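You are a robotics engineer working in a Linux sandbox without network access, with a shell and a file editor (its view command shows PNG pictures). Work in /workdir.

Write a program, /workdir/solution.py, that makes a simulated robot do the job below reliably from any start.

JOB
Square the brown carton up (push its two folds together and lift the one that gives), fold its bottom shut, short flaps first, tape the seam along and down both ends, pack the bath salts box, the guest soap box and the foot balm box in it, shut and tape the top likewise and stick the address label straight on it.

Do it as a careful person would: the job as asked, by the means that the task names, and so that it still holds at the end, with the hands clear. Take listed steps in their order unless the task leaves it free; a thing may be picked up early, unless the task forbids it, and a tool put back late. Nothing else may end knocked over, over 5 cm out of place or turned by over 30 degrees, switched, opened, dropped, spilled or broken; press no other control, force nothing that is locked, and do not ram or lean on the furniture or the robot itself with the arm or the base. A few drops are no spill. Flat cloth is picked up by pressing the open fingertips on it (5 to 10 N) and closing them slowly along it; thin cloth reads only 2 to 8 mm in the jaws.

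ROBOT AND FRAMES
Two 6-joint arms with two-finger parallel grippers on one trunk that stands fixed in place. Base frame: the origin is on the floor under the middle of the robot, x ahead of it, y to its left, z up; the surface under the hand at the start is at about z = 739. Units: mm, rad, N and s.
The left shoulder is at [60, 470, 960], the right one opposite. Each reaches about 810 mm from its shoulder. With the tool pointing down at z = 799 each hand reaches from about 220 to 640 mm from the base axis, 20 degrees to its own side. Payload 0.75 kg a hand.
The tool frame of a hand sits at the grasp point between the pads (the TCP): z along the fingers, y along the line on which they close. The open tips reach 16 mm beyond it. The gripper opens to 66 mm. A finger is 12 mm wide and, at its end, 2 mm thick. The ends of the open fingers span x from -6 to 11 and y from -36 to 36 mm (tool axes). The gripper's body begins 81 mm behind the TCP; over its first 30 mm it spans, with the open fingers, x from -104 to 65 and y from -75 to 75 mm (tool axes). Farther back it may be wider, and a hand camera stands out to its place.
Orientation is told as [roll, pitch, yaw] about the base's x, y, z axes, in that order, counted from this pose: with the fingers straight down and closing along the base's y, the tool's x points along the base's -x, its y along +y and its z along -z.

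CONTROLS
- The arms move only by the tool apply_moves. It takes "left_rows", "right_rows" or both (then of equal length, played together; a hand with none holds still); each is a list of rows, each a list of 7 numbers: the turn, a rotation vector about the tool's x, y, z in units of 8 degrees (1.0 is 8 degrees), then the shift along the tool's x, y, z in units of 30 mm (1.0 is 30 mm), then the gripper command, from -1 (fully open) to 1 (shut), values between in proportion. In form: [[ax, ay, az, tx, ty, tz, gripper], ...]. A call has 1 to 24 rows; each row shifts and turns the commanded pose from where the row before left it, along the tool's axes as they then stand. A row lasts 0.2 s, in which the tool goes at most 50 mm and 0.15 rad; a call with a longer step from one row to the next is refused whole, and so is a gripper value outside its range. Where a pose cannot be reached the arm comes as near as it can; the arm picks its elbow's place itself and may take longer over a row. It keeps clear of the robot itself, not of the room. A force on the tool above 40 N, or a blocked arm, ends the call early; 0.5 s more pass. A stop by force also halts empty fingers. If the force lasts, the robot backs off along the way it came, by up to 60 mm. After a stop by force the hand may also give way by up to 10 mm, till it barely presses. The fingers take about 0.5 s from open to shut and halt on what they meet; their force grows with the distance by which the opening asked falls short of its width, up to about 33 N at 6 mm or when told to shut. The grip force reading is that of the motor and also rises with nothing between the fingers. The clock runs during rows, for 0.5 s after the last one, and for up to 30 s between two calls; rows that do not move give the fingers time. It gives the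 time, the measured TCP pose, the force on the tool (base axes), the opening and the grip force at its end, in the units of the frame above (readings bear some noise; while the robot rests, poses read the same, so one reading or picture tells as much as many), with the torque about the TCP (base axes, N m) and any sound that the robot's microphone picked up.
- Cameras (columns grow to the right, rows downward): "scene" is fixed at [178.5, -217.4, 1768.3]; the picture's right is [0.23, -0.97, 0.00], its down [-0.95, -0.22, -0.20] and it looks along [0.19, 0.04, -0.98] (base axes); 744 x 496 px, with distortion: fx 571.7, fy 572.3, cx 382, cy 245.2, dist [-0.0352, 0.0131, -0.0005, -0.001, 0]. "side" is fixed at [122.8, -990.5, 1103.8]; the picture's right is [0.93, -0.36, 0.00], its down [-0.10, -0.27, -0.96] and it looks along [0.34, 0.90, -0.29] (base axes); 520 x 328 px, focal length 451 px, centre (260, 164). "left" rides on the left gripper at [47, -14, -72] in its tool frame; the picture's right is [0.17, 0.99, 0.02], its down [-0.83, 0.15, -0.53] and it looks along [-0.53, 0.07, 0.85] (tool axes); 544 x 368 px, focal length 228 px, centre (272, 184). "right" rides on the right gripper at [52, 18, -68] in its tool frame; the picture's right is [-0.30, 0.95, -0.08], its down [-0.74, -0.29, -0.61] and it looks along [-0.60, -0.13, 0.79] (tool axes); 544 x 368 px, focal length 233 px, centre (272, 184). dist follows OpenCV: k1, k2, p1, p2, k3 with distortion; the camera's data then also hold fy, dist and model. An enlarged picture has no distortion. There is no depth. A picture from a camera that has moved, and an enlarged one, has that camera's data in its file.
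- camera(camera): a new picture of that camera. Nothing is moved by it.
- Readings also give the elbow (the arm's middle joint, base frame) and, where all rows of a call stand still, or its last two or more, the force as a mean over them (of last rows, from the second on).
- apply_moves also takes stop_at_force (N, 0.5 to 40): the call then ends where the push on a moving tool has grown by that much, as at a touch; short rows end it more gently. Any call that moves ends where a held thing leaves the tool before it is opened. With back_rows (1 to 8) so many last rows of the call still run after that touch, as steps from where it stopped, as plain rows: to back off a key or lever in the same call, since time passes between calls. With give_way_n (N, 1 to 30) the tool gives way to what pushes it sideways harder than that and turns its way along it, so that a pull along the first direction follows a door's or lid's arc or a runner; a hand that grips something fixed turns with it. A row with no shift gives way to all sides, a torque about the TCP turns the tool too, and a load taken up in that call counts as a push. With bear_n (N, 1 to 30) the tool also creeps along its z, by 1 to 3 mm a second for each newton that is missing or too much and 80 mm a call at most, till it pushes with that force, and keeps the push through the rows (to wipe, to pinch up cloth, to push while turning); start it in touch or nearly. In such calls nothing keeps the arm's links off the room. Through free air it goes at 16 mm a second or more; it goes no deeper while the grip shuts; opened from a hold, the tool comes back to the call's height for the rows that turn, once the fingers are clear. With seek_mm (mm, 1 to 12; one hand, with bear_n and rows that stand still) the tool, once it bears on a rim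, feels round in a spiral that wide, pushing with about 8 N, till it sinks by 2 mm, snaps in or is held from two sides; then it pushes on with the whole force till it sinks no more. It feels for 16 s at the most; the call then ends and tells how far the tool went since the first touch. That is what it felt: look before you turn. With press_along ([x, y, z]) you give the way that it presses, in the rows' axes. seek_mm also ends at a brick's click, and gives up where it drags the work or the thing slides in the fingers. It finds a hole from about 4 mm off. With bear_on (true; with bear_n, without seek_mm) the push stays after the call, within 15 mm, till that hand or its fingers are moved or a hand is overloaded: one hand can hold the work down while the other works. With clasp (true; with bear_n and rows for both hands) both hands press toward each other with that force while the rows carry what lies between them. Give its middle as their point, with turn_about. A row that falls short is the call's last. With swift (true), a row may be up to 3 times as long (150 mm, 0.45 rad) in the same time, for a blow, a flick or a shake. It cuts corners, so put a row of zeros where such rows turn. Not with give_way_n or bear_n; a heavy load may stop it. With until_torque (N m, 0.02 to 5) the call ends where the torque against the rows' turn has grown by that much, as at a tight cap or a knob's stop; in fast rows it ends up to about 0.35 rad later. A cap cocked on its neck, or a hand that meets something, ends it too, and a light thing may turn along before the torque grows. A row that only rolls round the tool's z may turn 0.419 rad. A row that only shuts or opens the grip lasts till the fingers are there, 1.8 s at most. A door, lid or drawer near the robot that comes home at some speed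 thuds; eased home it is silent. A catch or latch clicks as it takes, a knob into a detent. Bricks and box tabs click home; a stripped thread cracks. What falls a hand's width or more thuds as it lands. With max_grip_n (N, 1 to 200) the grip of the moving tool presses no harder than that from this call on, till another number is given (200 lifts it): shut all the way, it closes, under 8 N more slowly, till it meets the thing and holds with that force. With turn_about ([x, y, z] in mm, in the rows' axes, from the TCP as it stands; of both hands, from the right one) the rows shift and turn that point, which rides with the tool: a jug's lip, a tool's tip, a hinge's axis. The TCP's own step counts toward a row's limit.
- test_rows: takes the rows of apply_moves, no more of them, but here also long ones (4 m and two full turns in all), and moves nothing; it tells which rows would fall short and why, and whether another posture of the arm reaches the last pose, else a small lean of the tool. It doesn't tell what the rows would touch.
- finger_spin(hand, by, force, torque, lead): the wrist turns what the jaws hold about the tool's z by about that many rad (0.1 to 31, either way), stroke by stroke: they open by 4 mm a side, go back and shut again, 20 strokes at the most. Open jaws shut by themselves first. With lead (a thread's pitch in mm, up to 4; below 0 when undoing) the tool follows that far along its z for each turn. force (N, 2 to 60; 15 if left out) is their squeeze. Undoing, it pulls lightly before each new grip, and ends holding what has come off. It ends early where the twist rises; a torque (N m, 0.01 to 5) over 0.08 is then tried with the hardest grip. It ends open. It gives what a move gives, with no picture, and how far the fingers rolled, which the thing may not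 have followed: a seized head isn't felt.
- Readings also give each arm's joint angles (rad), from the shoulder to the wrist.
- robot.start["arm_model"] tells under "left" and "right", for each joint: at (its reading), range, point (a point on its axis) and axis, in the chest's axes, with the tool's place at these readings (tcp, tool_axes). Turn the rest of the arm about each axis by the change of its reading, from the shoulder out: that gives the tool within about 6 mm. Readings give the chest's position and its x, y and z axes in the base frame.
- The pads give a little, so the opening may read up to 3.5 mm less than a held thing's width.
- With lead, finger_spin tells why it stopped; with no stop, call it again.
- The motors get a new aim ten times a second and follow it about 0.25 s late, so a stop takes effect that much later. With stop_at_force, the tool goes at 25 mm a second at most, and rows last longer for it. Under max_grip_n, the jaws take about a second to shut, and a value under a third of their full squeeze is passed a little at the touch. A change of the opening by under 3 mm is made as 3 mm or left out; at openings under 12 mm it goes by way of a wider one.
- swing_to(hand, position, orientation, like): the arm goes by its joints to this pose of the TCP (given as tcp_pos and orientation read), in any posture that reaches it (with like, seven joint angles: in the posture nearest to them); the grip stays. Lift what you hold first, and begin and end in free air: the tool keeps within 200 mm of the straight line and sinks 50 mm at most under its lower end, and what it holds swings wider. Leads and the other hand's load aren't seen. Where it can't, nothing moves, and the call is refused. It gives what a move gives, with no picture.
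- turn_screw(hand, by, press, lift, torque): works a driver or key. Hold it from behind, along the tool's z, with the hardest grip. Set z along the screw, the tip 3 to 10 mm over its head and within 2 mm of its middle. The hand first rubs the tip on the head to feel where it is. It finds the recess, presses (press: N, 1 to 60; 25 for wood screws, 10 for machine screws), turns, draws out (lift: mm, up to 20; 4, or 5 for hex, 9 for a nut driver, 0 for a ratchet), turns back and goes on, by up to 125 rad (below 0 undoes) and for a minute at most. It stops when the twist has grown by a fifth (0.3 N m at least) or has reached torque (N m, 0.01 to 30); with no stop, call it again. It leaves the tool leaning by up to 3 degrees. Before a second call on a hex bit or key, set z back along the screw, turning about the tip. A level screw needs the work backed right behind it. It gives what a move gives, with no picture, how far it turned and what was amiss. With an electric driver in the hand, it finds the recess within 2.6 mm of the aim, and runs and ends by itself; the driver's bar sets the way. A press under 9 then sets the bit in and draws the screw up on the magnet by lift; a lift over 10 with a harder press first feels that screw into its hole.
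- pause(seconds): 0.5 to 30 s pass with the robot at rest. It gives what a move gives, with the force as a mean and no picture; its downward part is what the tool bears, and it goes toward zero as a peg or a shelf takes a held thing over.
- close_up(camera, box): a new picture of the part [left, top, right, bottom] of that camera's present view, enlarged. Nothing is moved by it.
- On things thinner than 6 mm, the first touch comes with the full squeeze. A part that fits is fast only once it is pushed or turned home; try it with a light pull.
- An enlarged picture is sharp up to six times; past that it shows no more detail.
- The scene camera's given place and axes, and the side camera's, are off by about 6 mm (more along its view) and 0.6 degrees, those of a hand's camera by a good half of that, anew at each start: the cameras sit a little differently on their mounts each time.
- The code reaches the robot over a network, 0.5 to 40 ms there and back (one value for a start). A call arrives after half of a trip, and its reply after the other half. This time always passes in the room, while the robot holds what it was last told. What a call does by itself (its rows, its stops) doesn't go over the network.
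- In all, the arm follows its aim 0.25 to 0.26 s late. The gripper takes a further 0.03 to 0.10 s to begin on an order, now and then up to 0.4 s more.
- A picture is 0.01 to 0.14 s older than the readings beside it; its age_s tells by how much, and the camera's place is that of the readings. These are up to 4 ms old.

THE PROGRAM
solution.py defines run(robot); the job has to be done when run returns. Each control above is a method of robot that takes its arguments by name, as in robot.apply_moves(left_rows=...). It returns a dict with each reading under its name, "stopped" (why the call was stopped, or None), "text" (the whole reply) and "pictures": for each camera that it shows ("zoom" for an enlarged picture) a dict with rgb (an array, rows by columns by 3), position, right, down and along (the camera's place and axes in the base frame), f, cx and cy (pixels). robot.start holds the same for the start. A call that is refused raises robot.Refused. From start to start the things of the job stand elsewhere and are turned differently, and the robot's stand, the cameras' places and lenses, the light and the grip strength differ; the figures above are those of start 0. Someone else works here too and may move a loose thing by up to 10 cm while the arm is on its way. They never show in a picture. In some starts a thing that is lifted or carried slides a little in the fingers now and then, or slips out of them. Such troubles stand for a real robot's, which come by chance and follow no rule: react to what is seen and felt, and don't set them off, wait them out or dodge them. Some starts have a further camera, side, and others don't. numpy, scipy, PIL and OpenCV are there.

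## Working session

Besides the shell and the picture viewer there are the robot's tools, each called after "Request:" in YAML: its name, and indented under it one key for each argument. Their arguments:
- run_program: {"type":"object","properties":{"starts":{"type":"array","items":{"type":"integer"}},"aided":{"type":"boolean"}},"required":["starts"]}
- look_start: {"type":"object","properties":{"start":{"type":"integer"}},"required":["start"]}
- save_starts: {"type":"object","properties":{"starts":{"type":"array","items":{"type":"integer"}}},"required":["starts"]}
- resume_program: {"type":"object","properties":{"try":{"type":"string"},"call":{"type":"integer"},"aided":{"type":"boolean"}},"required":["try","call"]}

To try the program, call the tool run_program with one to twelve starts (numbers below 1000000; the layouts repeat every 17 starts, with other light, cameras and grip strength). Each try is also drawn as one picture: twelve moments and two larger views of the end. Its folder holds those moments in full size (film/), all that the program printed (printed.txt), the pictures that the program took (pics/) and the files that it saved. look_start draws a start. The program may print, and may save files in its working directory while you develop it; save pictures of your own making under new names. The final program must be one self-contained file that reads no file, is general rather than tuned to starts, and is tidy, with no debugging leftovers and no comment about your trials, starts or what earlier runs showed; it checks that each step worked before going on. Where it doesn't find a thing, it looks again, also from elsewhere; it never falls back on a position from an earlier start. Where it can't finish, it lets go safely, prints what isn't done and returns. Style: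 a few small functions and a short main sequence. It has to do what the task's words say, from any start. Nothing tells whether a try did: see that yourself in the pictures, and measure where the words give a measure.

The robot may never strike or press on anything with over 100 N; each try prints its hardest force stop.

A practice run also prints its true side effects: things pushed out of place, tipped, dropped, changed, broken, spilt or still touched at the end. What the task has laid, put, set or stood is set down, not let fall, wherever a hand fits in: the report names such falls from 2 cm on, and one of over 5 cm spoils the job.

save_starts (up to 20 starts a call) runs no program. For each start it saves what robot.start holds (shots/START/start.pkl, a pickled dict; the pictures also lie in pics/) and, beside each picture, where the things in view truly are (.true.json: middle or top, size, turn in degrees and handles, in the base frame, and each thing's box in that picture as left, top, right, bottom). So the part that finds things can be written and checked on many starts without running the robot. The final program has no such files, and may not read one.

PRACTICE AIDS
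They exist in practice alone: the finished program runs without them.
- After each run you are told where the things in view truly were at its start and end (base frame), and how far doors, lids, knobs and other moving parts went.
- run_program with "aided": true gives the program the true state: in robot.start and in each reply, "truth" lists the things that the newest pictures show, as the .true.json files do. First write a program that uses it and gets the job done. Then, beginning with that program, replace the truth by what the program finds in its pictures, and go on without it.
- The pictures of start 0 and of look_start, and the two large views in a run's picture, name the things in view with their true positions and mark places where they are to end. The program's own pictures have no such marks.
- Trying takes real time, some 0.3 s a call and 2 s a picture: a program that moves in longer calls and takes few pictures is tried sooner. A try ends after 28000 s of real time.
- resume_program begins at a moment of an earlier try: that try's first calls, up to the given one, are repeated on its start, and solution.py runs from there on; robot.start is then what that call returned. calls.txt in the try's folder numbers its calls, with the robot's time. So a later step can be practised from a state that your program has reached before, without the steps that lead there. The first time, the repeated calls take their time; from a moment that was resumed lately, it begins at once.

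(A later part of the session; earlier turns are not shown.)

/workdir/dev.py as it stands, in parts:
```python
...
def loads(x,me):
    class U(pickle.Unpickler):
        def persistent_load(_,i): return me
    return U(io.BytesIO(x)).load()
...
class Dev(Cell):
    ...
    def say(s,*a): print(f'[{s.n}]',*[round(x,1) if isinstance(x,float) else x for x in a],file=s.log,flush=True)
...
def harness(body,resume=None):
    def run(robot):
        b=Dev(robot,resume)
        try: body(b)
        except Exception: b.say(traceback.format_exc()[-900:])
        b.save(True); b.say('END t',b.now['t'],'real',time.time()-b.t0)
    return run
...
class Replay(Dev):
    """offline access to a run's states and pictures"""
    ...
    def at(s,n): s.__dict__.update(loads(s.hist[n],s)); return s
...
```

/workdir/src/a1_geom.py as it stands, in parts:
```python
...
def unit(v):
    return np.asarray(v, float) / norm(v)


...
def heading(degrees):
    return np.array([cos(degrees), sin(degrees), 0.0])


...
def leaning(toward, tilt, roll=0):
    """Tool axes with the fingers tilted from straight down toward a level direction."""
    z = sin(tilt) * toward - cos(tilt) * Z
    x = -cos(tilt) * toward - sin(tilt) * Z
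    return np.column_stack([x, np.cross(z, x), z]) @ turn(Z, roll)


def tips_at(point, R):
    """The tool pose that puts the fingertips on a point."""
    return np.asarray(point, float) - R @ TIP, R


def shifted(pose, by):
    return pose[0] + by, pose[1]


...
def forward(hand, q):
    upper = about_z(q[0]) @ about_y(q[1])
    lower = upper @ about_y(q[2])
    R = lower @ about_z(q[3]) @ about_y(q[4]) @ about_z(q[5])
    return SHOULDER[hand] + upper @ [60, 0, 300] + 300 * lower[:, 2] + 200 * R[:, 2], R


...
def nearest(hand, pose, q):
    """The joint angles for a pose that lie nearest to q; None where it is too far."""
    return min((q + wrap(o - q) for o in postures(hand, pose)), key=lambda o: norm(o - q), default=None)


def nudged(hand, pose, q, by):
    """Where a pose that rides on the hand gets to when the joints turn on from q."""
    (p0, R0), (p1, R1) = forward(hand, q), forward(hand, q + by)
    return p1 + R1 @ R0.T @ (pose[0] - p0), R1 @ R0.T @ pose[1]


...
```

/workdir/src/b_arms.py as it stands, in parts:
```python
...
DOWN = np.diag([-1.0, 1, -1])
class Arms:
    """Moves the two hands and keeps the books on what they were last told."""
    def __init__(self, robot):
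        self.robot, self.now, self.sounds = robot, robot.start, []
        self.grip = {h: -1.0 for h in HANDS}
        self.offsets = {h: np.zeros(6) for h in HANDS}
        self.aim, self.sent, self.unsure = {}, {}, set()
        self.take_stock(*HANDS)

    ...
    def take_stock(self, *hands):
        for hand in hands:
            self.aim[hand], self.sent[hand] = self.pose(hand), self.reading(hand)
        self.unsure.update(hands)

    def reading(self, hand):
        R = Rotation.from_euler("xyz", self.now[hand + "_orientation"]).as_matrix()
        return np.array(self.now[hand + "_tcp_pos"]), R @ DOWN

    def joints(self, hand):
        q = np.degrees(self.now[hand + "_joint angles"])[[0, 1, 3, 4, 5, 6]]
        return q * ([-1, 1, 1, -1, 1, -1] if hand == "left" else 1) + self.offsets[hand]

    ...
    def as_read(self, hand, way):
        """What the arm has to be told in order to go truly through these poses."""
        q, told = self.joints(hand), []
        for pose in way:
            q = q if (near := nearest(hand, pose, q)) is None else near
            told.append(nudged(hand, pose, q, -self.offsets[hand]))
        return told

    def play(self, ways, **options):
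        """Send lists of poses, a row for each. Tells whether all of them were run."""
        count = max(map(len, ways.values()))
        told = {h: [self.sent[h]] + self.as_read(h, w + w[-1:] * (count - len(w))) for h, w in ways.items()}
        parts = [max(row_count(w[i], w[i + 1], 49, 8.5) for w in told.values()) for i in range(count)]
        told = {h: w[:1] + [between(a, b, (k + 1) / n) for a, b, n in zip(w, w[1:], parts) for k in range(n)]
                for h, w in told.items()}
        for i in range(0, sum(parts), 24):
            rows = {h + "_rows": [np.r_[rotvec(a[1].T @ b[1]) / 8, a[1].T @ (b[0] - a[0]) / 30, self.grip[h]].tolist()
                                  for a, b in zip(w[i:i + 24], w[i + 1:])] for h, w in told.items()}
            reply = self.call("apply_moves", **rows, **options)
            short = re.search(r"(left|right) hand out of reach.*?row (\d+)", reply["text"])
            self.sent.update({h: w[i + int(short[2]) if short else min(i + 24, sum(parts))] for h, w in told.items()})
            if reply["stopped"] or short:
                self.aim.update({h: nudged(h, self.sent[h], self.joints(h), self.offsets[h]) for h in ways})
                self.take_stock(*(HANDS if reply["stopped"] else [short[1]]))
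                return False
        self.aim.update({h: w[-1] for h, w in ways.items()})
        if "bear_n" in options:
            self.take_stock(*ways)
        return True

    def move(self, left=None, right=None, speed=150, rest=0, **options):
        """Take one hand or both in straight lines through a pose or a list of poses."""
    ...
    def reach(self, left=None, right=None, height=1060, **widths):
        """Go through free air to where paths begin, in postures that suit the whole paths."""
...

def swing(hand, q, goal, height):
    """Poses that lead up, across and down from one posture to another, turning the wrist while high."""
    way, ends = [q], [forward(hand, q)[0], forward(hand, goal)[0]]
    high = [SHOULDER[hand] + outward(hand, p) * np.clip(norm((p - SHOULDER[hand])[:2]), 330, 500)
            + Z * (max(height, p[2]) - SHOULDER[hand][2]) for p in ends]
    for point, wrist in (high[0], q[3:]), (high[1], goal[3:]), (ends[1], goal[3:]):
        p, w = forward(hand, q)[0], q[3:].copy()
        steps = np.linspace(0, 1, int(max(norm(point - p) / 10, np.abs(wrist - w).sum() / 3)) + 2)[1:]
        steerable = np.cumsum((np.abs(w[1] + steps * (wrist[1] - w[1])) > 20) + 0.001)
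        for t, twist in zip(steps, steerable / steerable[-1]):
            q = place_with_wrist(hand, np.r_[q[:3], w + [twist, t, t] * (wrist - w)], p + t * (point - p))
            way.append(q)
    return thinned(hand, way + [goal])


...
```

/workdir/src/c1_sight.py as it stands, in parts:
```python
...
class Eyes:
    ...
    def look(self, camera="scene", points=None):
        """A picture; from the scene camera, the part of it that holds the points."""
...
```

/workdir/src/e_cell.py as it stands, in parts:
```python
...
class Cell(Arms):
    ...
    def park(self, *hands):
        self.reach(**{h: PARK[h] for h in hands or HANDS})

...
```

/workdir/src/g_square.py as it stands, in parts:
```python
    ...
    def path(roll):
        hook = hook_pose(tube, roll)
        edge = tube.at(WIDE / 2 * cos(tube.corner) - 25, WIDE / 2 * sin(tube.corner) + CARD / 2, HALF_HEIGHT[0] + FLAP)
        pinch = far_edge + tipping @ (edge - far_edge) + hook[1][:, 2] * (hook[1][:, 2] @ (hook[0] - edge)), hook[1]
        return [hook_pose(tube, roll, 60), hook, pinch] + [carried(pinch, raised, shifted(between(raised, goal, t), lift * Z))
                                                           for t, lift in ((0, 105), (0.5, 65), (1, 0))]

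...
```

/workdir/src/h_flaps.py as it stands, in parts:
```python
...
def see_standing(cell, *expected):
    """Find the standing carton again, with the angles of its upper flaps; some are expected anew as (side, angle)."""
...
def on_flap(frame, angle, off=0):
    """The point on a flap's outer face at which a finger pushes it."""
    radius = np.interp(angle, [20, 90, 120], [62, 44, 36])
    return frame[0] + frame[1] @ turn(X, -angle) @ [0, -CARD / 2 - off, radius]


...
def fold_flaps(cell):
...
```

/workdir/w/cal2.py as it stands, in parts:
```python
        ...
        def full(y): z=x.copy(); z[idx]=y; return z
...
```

```bash
cd /workdir && cat dev.py dry.py solution.py all.sh w/fr.py w/fr2.py w/h.py
```

```text
"""development harness: loads src/*.py into this namespace, logs, saves state for resume"""
import glob, pickle, time, traceback, os
for f in sorted(glob.glob('/workdir/src/*.py')): exec(compile(open(f).read(),f,'exec'))
np.set_printoptions(precision=1,suppress=True,linewidth=200)
from lib0 import project as proj0
import io
def dumps(d,me):
    class P(pickle.Pickler):
        def persistent_id(_,o): return 'me' if o is me else None
    f=io.BytesIO(); P(f).dump(d); return f.getvalue()
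def loads(x,me):
    class U(pickle.Unpickler):
        def persistent_load(_,i): return me
    return U(io.BytesIO(x)).load()
def _vs(v): return {**{k:x for k,x in v.__dict__.items() if k not in('rgb','hue','vivid','bright','hiding')},'shape':v.hue.shape}
def _vl(v,d): v.__dict__.update(d); v.hue=np.broadcast_to(0,d['shape'])
View.__getstate__,View.__setstate__=_vs,_vl
class Dev(Cell):
    def __init__(s,robot,resume=None):
        s.n=0; s.hist={}; s.log=open('log.txt','w'); s.v={}; s.truth={}; s.t0=time.time()
        if resume:
            s.robot=robot
            s.hist={k:v for k,v in pickle.load(open(f'/workdir/runs/{resume[0]}/hist.pkl','rb')).items() if k<=resume[1]}
            s.n=resume[1]; s.__dict__.update(loads(s.hist[s.n],s))
        else:
            Cell.__init__(s,robot); s.cams={c:{**p,'rgb':p['rgb'][:,:,:0]} for c,p in s.now['pictures'].items()}; s.note(s.now)
    def say(s,*a): print(f'[{s.n}]',*[round(x,1) if isinstance(x,float) else x for x in a],file=s.log,flush=True)
    def note(s,r):
        for t in r.get('truth',[]): s.truth[t['name'].replace('brown carton ','')]={**t,'n':s.n}
    def save(s,disk=False):
        d={k:v for k,v in s.__dict__.items() if k not in('robot','hist','log','t0')}; d['now']={k:v for k,v in s.now.items() if k not in('pictures','truth','text')}
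        s.hist[s.n]=dumps(d,s)
        if disk: pickle.dump(s.hist,open('hist.pkl','wb'))
    def call(s,name,**kw):
        s.save(); s.n+=1
        r=Arms.call(s,name,**kw); s.note(r)
        if name in('camera','close_up'):
            pic=list(r['pictures'].values())[0]; pickle.dump(pic,open(f'p{s.n:04d}.pkl','wb'))
        if name=='apply_moves':
            extra=[l for l in r['text'].split('\n') if not l.startswith(('left_','right_','chest','t:','right joints allow','left joints allow','stops so far'))]
            if r['stopped'] or extra: s.say('STOP',extra)
        return r
    def show(s,*hs):
        for h in hs or HANDS:
            p,R=s.pose(h); c=s.aim[h]
            s.say(h[0],'tips',s.tips(h),'e',p-c[0],'F',s.now[h+'_force'],'w',s.width(h))
    def zoom(s,c,P,half):
        pic=s.cams[c]; u,v=proj0(pic,P)[0]; H,W=pic['rgb'].shape[:2]
        d=min(half*pic['f']/((np.array(P)-pic['position'])@pic['along']),W/2); a=d*H/W
        u=np.clip(u,d,W-d); v=np.clip(v,a,H-a)
        r=s.call('close_up',camera=c,box=[int(u-d),int(v-a),int(u+d),int(v+a)])['pictures']['zoom']
        cv2.imwrite(f'z{s.n:04d}.jpg',r['rgb'][...,::-1]); return r
    def snap(s,c):
        r=s.call('camera',camera=c)['pictures'][c]; cv2.imwrite(f'z{s.n:04d}.jpg',r['rgb'][...,::-1]); return r
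    def angles(s,*pre):
        f=s.truth.get('brown carton',{})
        s.say(*pre,' '.join(f"{''.join(w[0] for w in k.split())}={t['now']:.0f}" for k,t in sorted(s.truth.items()) if 'now' in t and t['n']==s.n and abs(t['now'])>=1.5),
              '|',[f.get(k) for k in('centre','yaw','tilt')] if f.get('n')==s.n else None)
def harness(body,resume=None):
    def run(robot):
        b=Dev(robot,resume)
        try: body(b)
        except Exception: b.say(traceback.format_exc()[-900:])
        b.save(True); b.say('END t',b.now['t'],'real',time.time()-b.t0)
    return run
def tcarton(b):
    """true frame: centre, ex, n (front->back normal), up (toward bottom flaps), theta"""
    P={k:np.array(b.truth[k]['centre']) for k in('brown carton','back wall','left wall','right wall')}
    C=sum(P.values())/4; ex=unit(P['right wall']-P['left wall']); w=unit(P['back wall']-P['brown carton'])
    up=unit(np.cross(ex,w)); return C,ex,np.cross(up,ex),up,b.truth['left wall']['now']
def hgap(b,L=None,R=None):
    L=L or b.aim['left']; R=R or b.aim['right']
    return round(gaps(body_blocks('left',L)+finger_blocks(L,33*(1-b.grip['left'])),body_blocks('right',R)+finger_blocks(R,33*(1-b.grip['right']))).min())
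class Replay(Dev):
    """offline access to a run's states and pictures"""
    def __init__(s,d):
        s.d=d if '/' in d else '/workdir/runs/'+d; s.hist=pickle.load(open(s.d+'/hist.pkl','rb')); s.pics=sorted(int(f[-8:-4]) for f in glob.glob(s.d+'/p[0-9]*.pkl'))
    def at(s,n): s.__dict__.update(loads(s.hist[n],s)); return s
    def call(s,name,**kw):
        p=pickle.load(open(f'{s.d}/p{s.n:04d}.pkl','rb')); return {'pictures':{kw['camera']:p,'zoom':p}}
    def view(s,E,n):
        off=s.__dict__.get('offsets'); s.at(n); s.offsets=off or s.offsets; p=s.call(0,camera='x')['pictures']['x']; w=E.whole
        c='scene' if p['position'][2]>1500 else min(HANDS,key=lambda h:norm(s.pose(h)[0]-p['position']))
        v=E.look(c); E.whole=w or E.whole; return v
def draw(v,blocks,im=None,col=(255,0,0),pose=None):
    im=((v.rgb*1.15).clip(0,1)*255).astype(np.uint8)[...,::-1].copy() if im is None else im; pose=pose or v.pose
    r=rims(blocks,pose[0],4); P=placed(blocks,r[:,0].astype(int),r[:,1:4])
    for p in v.pixels(P[depths(blocks,pose[0],P)>-1],pose).round().astype(int):
        if 0<=p[0]<im.shape[1] and 0<=p[1]<im.shape[0]: im[p[1],p[0]]=col
    return im
def sheet(ims,cols,w,h=None,f='/workdir/w/a.png'):
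    h=h or w*2//3; out=np.zeros((h*((len(ims)-1)//cols+1),w*cols,3),np.uint8)
    for i,m in enumerate(ims):
        k=min(w/m.shape[1],h/m.shape[0]); m=cv2.resize(m,(int(m.shape[1]*k),int(m.shape[0]*k)),interpolation=cv2.INTER_AREA if k<1 else cv2.INTER_CUBIC); out[i//cols*h:,i%cols*w:][:m.shape[0],:m.shape[1]]=m
    cv2.imwrite(f,out)
"""dry run of solution.py on an ideal robot with blind (stubbed) vision. usage: dry.py  (resume state)  |  import: mock(cell)"""
import sys,os,re,pickle,inspect; sys.path.insert(0,'/workdir'); os.makedirs('/workdir/w/dry',exist_ok=True); os.chdir('/workdir/w/dry')
import dev
from dev import *
class FV:
    pose=(np.array([200,-200,1700.]),np.eye(3)); hiding=[]
    def mask(s,c): return None
dev.fit=lambda sc,guess,*a,**k:(np.array(guess,float),np.ones(4))
dev.flap_angle=lambda v,c,s:c.flaps[s]
dev.Eyes.look=dev.Eyes.around=lambda *a,**k:FV()
class Mock:
    Refused=ValueError
    def __init__(s,c):
        s.c=c; s.now=dict(c.now); s.aim=dict(c.sent); s.q={h:c.joints(h)-c.offsets[h] for h in HANDS}; s.bad={}; s.t=0; s.hold=2.5
        dev.find_box=lambda v,name,floor:c.solids[name][0]; dev.find_gun=lambda v,t:c.gun; dev.find_label=lambda v,h:c.label
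    def flag(s,kind,val):
        st=[f'{f.function}:{f.lineno}' for f in inspect.stack(0) if '/src/' in f.filename and 'b_arms' not in f.filename or f.function=='body'][:2]
        k=(kind,'<'.join(st)); s.bad[k]=min(s.bad.get(k,999),val)
    def apply_moves(s,**kw):
        for i in range(max(len(kw.get(h+'_rows',[])) for h in HANDS)):
            s.t+=.2
            for h in HANDS:
                if h+'_rows' not in kw: continue
                p,R=s.aim[h]; r=np.array(kw[h+'_rows'][i]); assert norm(r[:3])*8<=8.6 and norm(r[3:6])*30<=50
                s.aim[h]=p,R=p+R@r[3:6]*30,R@turn(r[:3],8); q=nearest(h,(p,R),s.q[h])
                if q is None: s.flag(h+' far',598-norm(p-200*R[:,2]-SHOULDER[h]))
                else:
                    s.q[h]=q; room=min(*(q-LIMITS[:,0]),*(LIMITS[:,1]-q))
                    if room<0: s.flag(h+' j%d'%(1+np.argmin(np.minimum(q-LIMITS[:,0],LIMITS[:,1]-q))),room)
                q=np.radians(s.q[h]*([-1,1,1,-1,1,-1] if h=='left' else 1)); w=33*(1-r[6])
                fs=[f.function for f in inspect.stack(0)] if w<1 else []
                if w<1: w=50 if 'pick_box' in fs else 21 if 'pick_gun' in fs else s.now[h+'_grip_width'] if s.now[h+'_grip_width'] in(50,21) else 2.5
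                s.now.update({h+'_tcp_pos':list(p),h+'_orientation':list(Rotation.from_matrix(R@DOWN).as_euler('xyz')),h+'_grip_width':w,h+'_joint angles':list(np.insert(q,2,0))})
                if i%2==0 and r[:6].any():
                    B=hand_blocks(h,(p,R),w); o=HANDS[h=='left']
                    g=gap(B,hand_blocks(o,s.aim[o],s.now[o+'_grip_width']))
                    if g<28: s.flag('arm-arm',g)
                    for k,b in s.c.solids.items():
                        g=gap(B[8:] if k in BOXES or k=='gun' else B,b)
                        if g<(20 if k=='trunk' else 3): s.flag(h+' '+k,g)
        return {**s.now,'t':s.t,'text':'t:','stopped':None}
    def pause(s,seconds): s.t+=seconds; return {**s.now,'t':s.t,'text':'t:','stopped':None}
    def swing_to(s,**k): return s.pause(0)
    def report(s): return '; '.join(f'{k[0]} {v:.0f} {k[1]}' for k,v in s.bad.items())
if __name__=='__main__':
    import solution
    m=re.search(r"harness\(body,\('(\w+)',(\d+)\)",open('/workdir/solution.py').read())
    b=Dev(None,(m[1],int(m[2]))); b.robot=Mock(b); b.zoom=b.snap=b.save=lambda *a,**k:None
    try: solution.body(b)
    except Exception: print(traceback.format_exc()[-700:])
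    if os.environ.get('ALL'): print(open('log.txt').read())
    print('dry t=%.0f calls=%d'%(b.robot.t,b.n-int(m[2])),b.robot.report().replace('; ','\n  '))
import sys; sys.path.insert(0,'/workdir')
from dev import *
def body(b):
    fold_flaps(b)
    b.park('right'); see_standing(b,(0,90),(2,90)); b.eyes.look('left')
run=harness(body,('066_start0',221))
#!/bin/bash
# logs of the last run number (TAIL lines each)
cd /workdir; r=${1:-$(ls runs | tail -1 | cut -c1-3)}; for d in $(ls -dv runs/${r}_*); do echo "## $d"; grep -E "${G:-.}" $d/log.txt | sed 's/ bw=[0-9]*//; s/ rw=[0-9]*//g; s/\.0\b//g; s/  */ /g; s/, / /g' | cut -c1-${W:-200} | tail -${TAIL:-8}; done
import sys; sys.path[:0]=['/workdir']
from dev import *
np.set_printoptions(precision=2)
im=np.full((600,1560,3),255,np.uint8)
for run,lo in(('071_start0',2),('069_start0',222),('066_start0',222)):
  r=Replay(run)
  for i,h in enumerate(HANDS):
    prev=None
    for n in sorted(r.hist):
        if n<lo: continue
        r.at(n); q=nearest(h,r.reading(h),r.joints(h)); c=nearest(h,r.sent[h],r.joints(h))
        if q is None or c is None: prev=None; continue
        if prev is not None and norm(c-q)>0.01 and norm(c-prev[1])>0.01:
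            for j in range(6): cv2.circle(im,(int(130+260*j+20*np.arcsinh((q-prev[0])[j]*3)),int(150+300*i-35*np.clip((c-q)[j],-4,4))),2,(200,0,0),-1)
            if run[:3]=='071' and 235<=n<=253 and h=='left': print(n,'dq',q-prev[0],'lead',c-q)
        prev=q,c
for i in range(2):
  for k in range(-4,5): cv2.line(im,(0,150+300*i+35*k),(1560,150+300*i+35*k),(0,0,0) if k==0 else (200,200,200))
for j in range(6): cv2.line(im,(130+260*j,0),(130+260*j,600),(0,0,0)); cv2.line(im,(260*j,0),(260*j,600),(0,0,255))
cv2.imwrite('/workdir/w/a.png',im)
import sys; sys.path[:0]=['/workdir']
from dev import *
np.set_printoptions(precision=2)
for run in ['071_start0','066_start0']+[d[-10:] for d in glob.glob('/workdir/runs/05[89]_start[38]')]+[d.split('/')[-1] for d in glob.glob('/workdir/runs/06[01]_start*')]:
  r=Replay(run)
  for i,h in enumerate(HANDS):
    prev=None; D=[]
    for n in sorted(r.hist):
        r.at(n); q=nearest(h,r.reading(h),r.joints(h)); c=nearest(h,r.sent[h],r.joints(h))
        if q is None or c is None: prev=None; continue
        if prev is not None and norm(c-q)>0.01 and norm(c-prev[1])>0.01 and np.abs(q-prev[0]).max()<20:
            p,R=r.reading(h); o=heading(q[0]); e=60*cos(q[1])+300*sin(q[1]); w=e+300*sin(q[1]+q[2]); t=(p-SHOULDER[h])@o
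            D.append(np.r_[q-prev[0],c-q,e,w,t])
        prev=q,c
    D=np.array(D)
    if not len(D): continue
    l2=(D[:,12]+D[:,13]+.5*D[:,14])/2.5/400; l3=(D[:,13]+.5*D[:,14]-1.5*D[:,12])/1.5/300; s=run+' '+h[0]
    for j,l in (1,l2),(2,l3),(4,1+0*l2):
      for m in D[:,j]<-.25,D[:,j]>.25:
        v=(D[:,6+j]/l)[m]
        if len(v): s+=' | %.2f~%.2f n%d'%(np.median(v),1.48*np.median(abs(v-np.median(v))),len(v))
    print(s)
    if run=='066_start0' and h=='right': m=D[:,1]<-.25; print(np.array(sorted(zip(l2[m],D[m,7])))[::3].T)
"""usage: h.py rundir from to [hand]"""
import sys; sys.path[:0]=['/workdir']
from dev import *
np.set_printoptions(precision=0)
r=Replay(sys.argv[1])
for n in range(int(sys.argv[2]),int(sys.argv[3])+1):
    if n not in r.hist or n in r.pics: continue
    r.at(n)
    for h in HANDS:
        if len(sys.argv)<5 or h[0]==sys.argv[4]: print(n,h[0],r.tips(h).round().astype(int),'e',(r.pose(h)[0]-r.aim[h][0]).round().astype(int),round(norm(rotvec(r.pose(h)[1].T@r.aim[h][1]))),'F',np.round(r.now[h+'_force']).astype(int),'q',r.joints(h).round().astype(int),'w',r.width(h))
```

```bash
cd /workdir && cat > solution.py <<'E'
import sys; sys.path.insert(0,'/workdir')
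from dev import *
def body(b):
    rng=np.random.default_rng(1)
    for L,R in ((tips_at([380,-60,1010],leaning(heading(-45),45)),tips_at([420,-520,980],DOWN)),(tips_at([400,250,950],DOWN),tips_at([430,-230,1010],leaning(heading(30),20)))):
        b.reach(L,R)
        d=np.zeros(3)
        for i in range(45):
            d=np.clip(d+unit(rng.normal(size=3))*rng.choice([3,8,20,40]),-35,35)
            b.move(shifted(L,d),shifted(R,d),speed=rng.choice([50,150]),rest=int(rng.choice([0,0,3])))
run=harness(body,('066_start0',221))
E
python3 dry.py
```

```text
dry t=51 calls=92 
```

Request:
resume_program:
  try: "066_start0"
  call: 221
  aided: true

```text
start 0: the program ran to its end; ended at 460 s after 92 calls; force stops 0; side effects: none; picture: runs/072_start0/film.png
truly, at the start (base frame, mm): brown carton middle [380.0, -240.0, 741.0], turned -55.0 degrees; bath salts box middle [356.0, 133.0, 757.0], turned 112.0 degrees; brown carton inside top [344.0, -265.0, 817.0], turned -55.0 degrees; guest soap box middle [286.0, -2.0, 753.0], turned -20.0 degrees; foot balm box middle [250.0, 121.0, 755.0], turned -87.0 degrees; address label middle [499.0, 56.0, 814.0], turned -52.0 degrees; brown carton back bottom flap middle [393.0, -413.0, 750.0], turned to 0.0 degrees (shut 90.0, open 0.0); label feeder middle [519.0, 72.0, 776.0], turned -52.0 degrees; brown carton back wall middle [466.0, -363.0, 750.0], turned to 178.0 degrees (shut 90.0, open 0.0); brown carton right bottom flap middle [416.0, -440.0, 743.0], turned to -0.0 degrees (shut 90.0, open 0.0); brown carton front bottom flap middle [307.0, -290.0, 741.0], turned to 0.0 degrees (shut 90.0, open 0.0); brown carton left bottom flap middle [290.0, -259.0, 747.0], turned to 0.0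 degrees (shut 90.0, open 0.0); brown carton left top flap middle [430.0, -162.0, 747.0], turned to 0.0 degrees (shut 90.0, open 0.0); brown carton left wall middle [360.0, -211.0, 747.0], turned to 2.0 degrees (shut 90.0, open 0.0); brown carton back top flap middle [539.0, -312.0, 750.0], turned to 0.0 degrees (shut 90.0, open 0.0); brown carton front top flap middle [453.0, -189.0, 741.0], turned to 0.0 degrees (shut 90.0, open 0.0)
truly, at the end (base frame, mm): brown carton middle [332.0, -227.0, 865.0], turned -47.0 degrees; bath salts box middle [356.0, 133.0, 757.0], turned 112.0 degrees; brown carton inside top [388.0, -174.0, 910.0], turned -47.0 degrees; guest soap box middle [379.0, 299.0, 753.0], turned 180.0 degrees; foot balm box middle [250.0, 121.0, 755.0], turned -87.0 degrees; address label middle [499.0, 56.0, 814.0], turned -52.0 degrees; brown carton right bottom flap middle [469.0, -261.0, 950.0], turned to -1.1 degrees (shut 90.0, open 0.0); brown carton back bottom flap middle [452.0, -132.0, 954.0], turned to 1.5 degrees (shut 90.0, open 0.0); brown carton right wall middle [469.0, -261.0, 865.0], turned to 84.8 degrees (shut 90.0, open 0.0); brown carton front bottom flap middle [332.0, -227.0, 954.0], turned to -0.1 degrees (shut 90.0, open 0.0); brown carton back wall middle [452.0, -132.0, 865.0], turned to 95.2 degrees (shut 90.0, open 0.0); brown carton left bottom flap middle [315.0, -97.0, 950.0], turned to -1.3 degrees (shut 90.0, open 0.0); brown carton right top flap middle [469.0, -261.0, 780.0], turned to 0.1 degrees (shut 90.0, open 0.0); brown carton left wall middle [315.0, -98.0, 865.0], turned to 84.8 degrees (shut 90.0, open 0.0); brown carton back top flap middle [452.0, -132.0, 776.0], turned to 0.1 degrees (shut 90.0,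 open 0.0); brown carton front top flap middle [333.0, -227.0, 776.0], turned to 1.4 degrees (shut 90.0, open 0.0)
truly, parts that move: brown carton back bottom flap turns from 90 (shut) to 0 (open) degrees: 0 at the start, 0 to 1.5 on the way, 1.5 at the end; brown carton back wall turns from 90 (shut) to 0 (open) degrees: 178 at the start, 92.7 to 178 on the way, 95.2 at the end; brown carton right bottom flap turns from 90 (shut) to 0 (open) degrees: -0 at the start, -1.1 to 0.1 on the way, -1.1 at the end; brown carton front bottom flap turns from 90 (shut) to 0 (open) degrees: 0 at the start, -0.1 to 0 on the way, -0.1 at the end; brown carton left bottom flap turns from 90 (shut) to 0 (open) degrees: 0 at the start, -1.3 to 0.2 on the way, -1.3 at the end; brown carton left top flap turns from 90 (shut) to 0 (open) degrees: 0 at the start, -0.2 to 0 on the way, -0.2 at the end; brown carton left wall turns from 90 (shut) to 0 (open) degrees: 2 at the start, 2 to 87.3 on the way, 84.8 at the end; brown carton back top flap turns from 90 (shut) to 0 (open) degrees: 0 at the start, 0 to 0.1 on the way, 0.1 at the end
```

```bash
cd /workdir && cat > w/fr3.py <<'E'
import sys; sys.path[:0]=['/workdir']
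from dev import *
np.set_printoptions(precision=2)
r=Replay(sys.argv[1]); im=np.full((800,1560,3),255,np.uint8)
for i,h in enumerate(HANDS):
  prev=None
  for n in sorted(r.hist):
    if n<223: continue
    r.at(n); q=r.joints(h)-r.offsets[h]; c=nearest(h,r.sent[h],q)
    if prev is not None and np.abs(q-prev).max()<15:
        k=2*i+(n>268)
        for j in range(6): cv2.circle(im,(int(130+260*j+25*np.arcsinh((q-prev)[j]*5)),int(100+200*k-30*np.clip((c-q)[j],-3.2,3.2))),2,(200,0,0),-1)
    prev=q
for i in range(4):
  for k in range(-3,4): cv2.line(im,(0,100+200*i+30*k),(1560,100+200*i+30*k),(0,0,0) if k==0 else (200,200,200))
for j in range(6): cv2.line(im,(130+260*j,0),(130+260*j,800),(0,0,0)); cv2.line(im,(260*j,0),(260*j,800),(0,0,255))
cv2.imwrite('/workdir/w/a.png',im)
E
python3 w/fr3.py 072_start0
```

```text
(no output)
```

View /workdir/w/a.png

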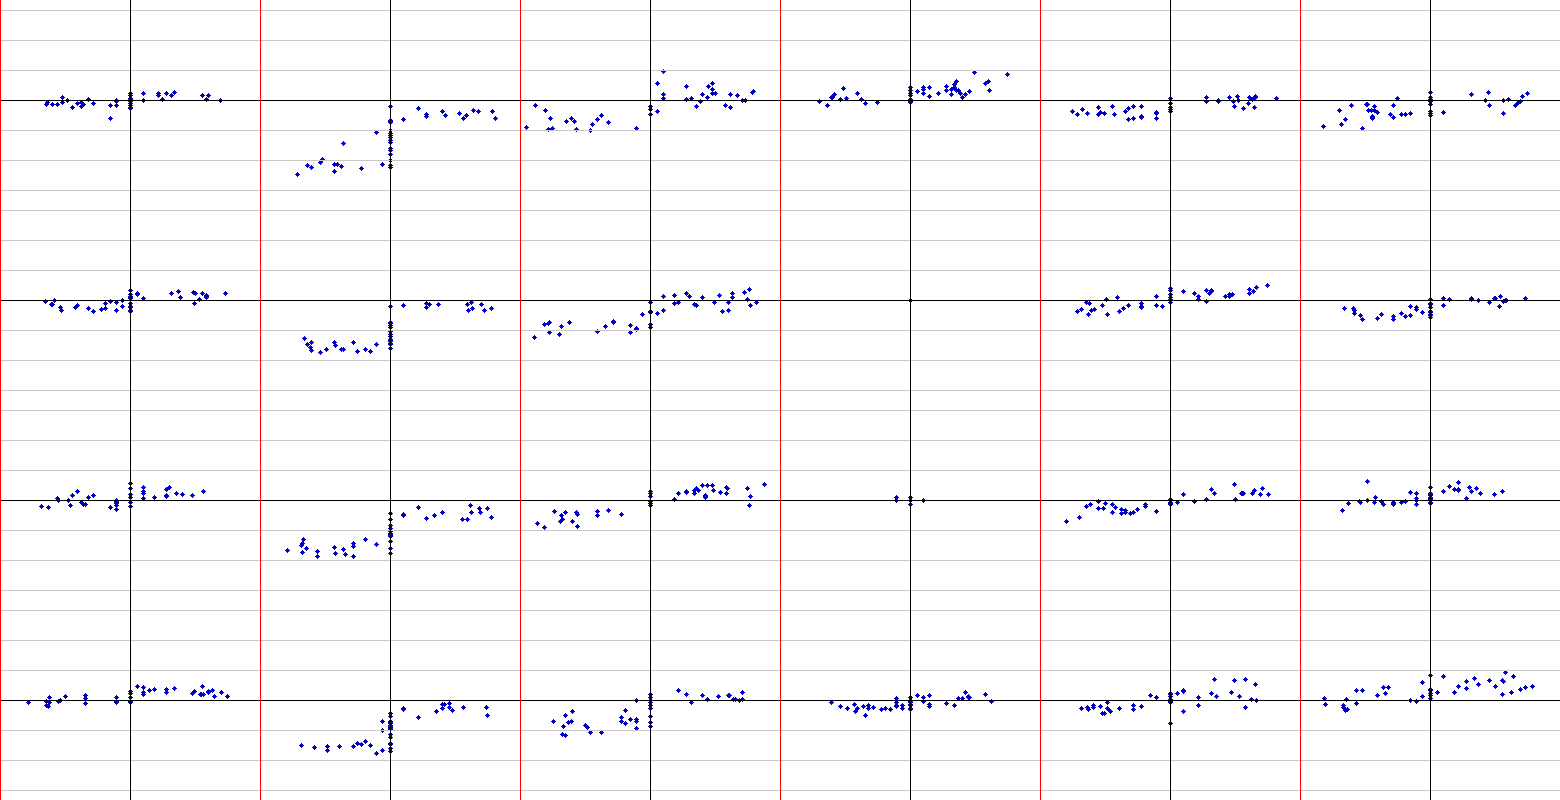

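```bash
cd /workdir && python3 - <<'E'
import re
s=open('src/b_arms.py').read()
s=s.replace('''        self.aim, self.sent, self.unsure = {}, {}, set()
''','''        self.aim, self.sent, self.rising, self.unsure = {}, {}, {}, set()
''')
s=s.replace('''            self.aim[hand], self.sent[hand] = self.pose(hand), self.reading(hand)
''','''            self.aim[hand], self.sent[hand], self.rising[hand] = self.pose(hand), self.reading(hand), 0
''')
old=s[s.index('        q, told = self.joints(hand), []'):s.index('    def play(')]
s=s.replace(old,'''        joints, told = [self.joints(hand)], []
        for pose in [self.aim[hand]] + way:
            joints.append(joints[-1] if (q := nearest(hand, pose, joints[-1])) is None else q)
        for pose, before, q in zip(way, joints[1:], joints[2:]):
            self.rising[hand] = np.clip(self.rising[hand] + (before - q) / 0.15, 0, 1)
            told.append(nudged(hand, pose, q, friction_lead(hand, q, self.rising[hand]) - self.offsets[hand]))
        return told

''')
s=s.replace('''self.aim.update({h: nudged(h, self.sent[h], self.joints(h), self.offsets[h]) for h in ways})''','''self.aim.update({h: self.pose(h) for h in ways})''')
s=s.replace('''def swing(hand''','''def friction_lead(hand, q, rising):
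    """Degrees by which the joints' aims have to run ahead, by their load and the way that each last turned."""
    elbow = 60 * cos(q[1]) + 300 * sin(q[1])
    load = elbow + 300 * sin(q[1] + q[2]) + (forward(hand, q)[0] - SHOULDER[hand]) @ heading(q[0]) / 2
    strain = np.array([1, (load + elbow) / 1000, (load - 1.5 * elbow) / 450, 1, 1, 1])
    return strain * ([0.12, -0.35, 0.05, 0.1, 0.12, 0.1] - rising * [0.24, 1.65, 0.7, 0.2, 0.4, 0.2])


def swing(hand''')
open('src/b_arms.py','w').write(s)
d=open('dev.py').read()
d=d.replace("s.n=resume[1]; s.__dict__.update(loads(s.hist[s.n],s))","s.n=resume[1]; s.rising={h:0 for h in HANDS}; s.__dict__.update(loads(s.hist[s.n],s))")
open('dev.py','w').write(d)
E
cat > solution.py <<'E'
import sys; sys.path.insert(0,'/workdir')
from dev import *
def body(b):
    rng=np.random.default_rng(1)
    for L,R in ((tips_at([380,-60,1040],leaning(heading(-45),45)),tips_at([420,-520,980],DOWN)),):
        b.reach(L,R)
        d=np.zeros(3); E=[]
        for i in range(25):
            d=np.clip(d+unit(rng.normal(size=3))*rng.choice([3,8,20,40]),-35,35)
            b.move(shifted(L,d),shifted(R,d),speed=rng.choice([50,150]),rest=int(rng.choice([0,0,3])))
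            E.append(np.r_[b.pose('left')[0]-b.aim['left'][0],b.pose('right')[0]-b.aim['right'][0]])
        b.say(np.mean(E,0),np.std(E,0),np.abs(E).max(0))
    b.park()
    fold_flaps(b)
    b.park('right'); see_standing(b,(0,90),(2,90)); b.eyes.look('left')
run=harness(body,('066_start0',221))
E
python3 dry.py
```

```text
dry t=113 calls=113 arm-arm 26 fold_long_flaps:156<fold_flaps:176
```

```bash
cd /workdir && sed -i 's/\[20, 90, 120\], \[62, 44, 36\]/[20, 90, 120], [58, 44, 36]/' src/h_flaps.py
```

```text
(no output)
```

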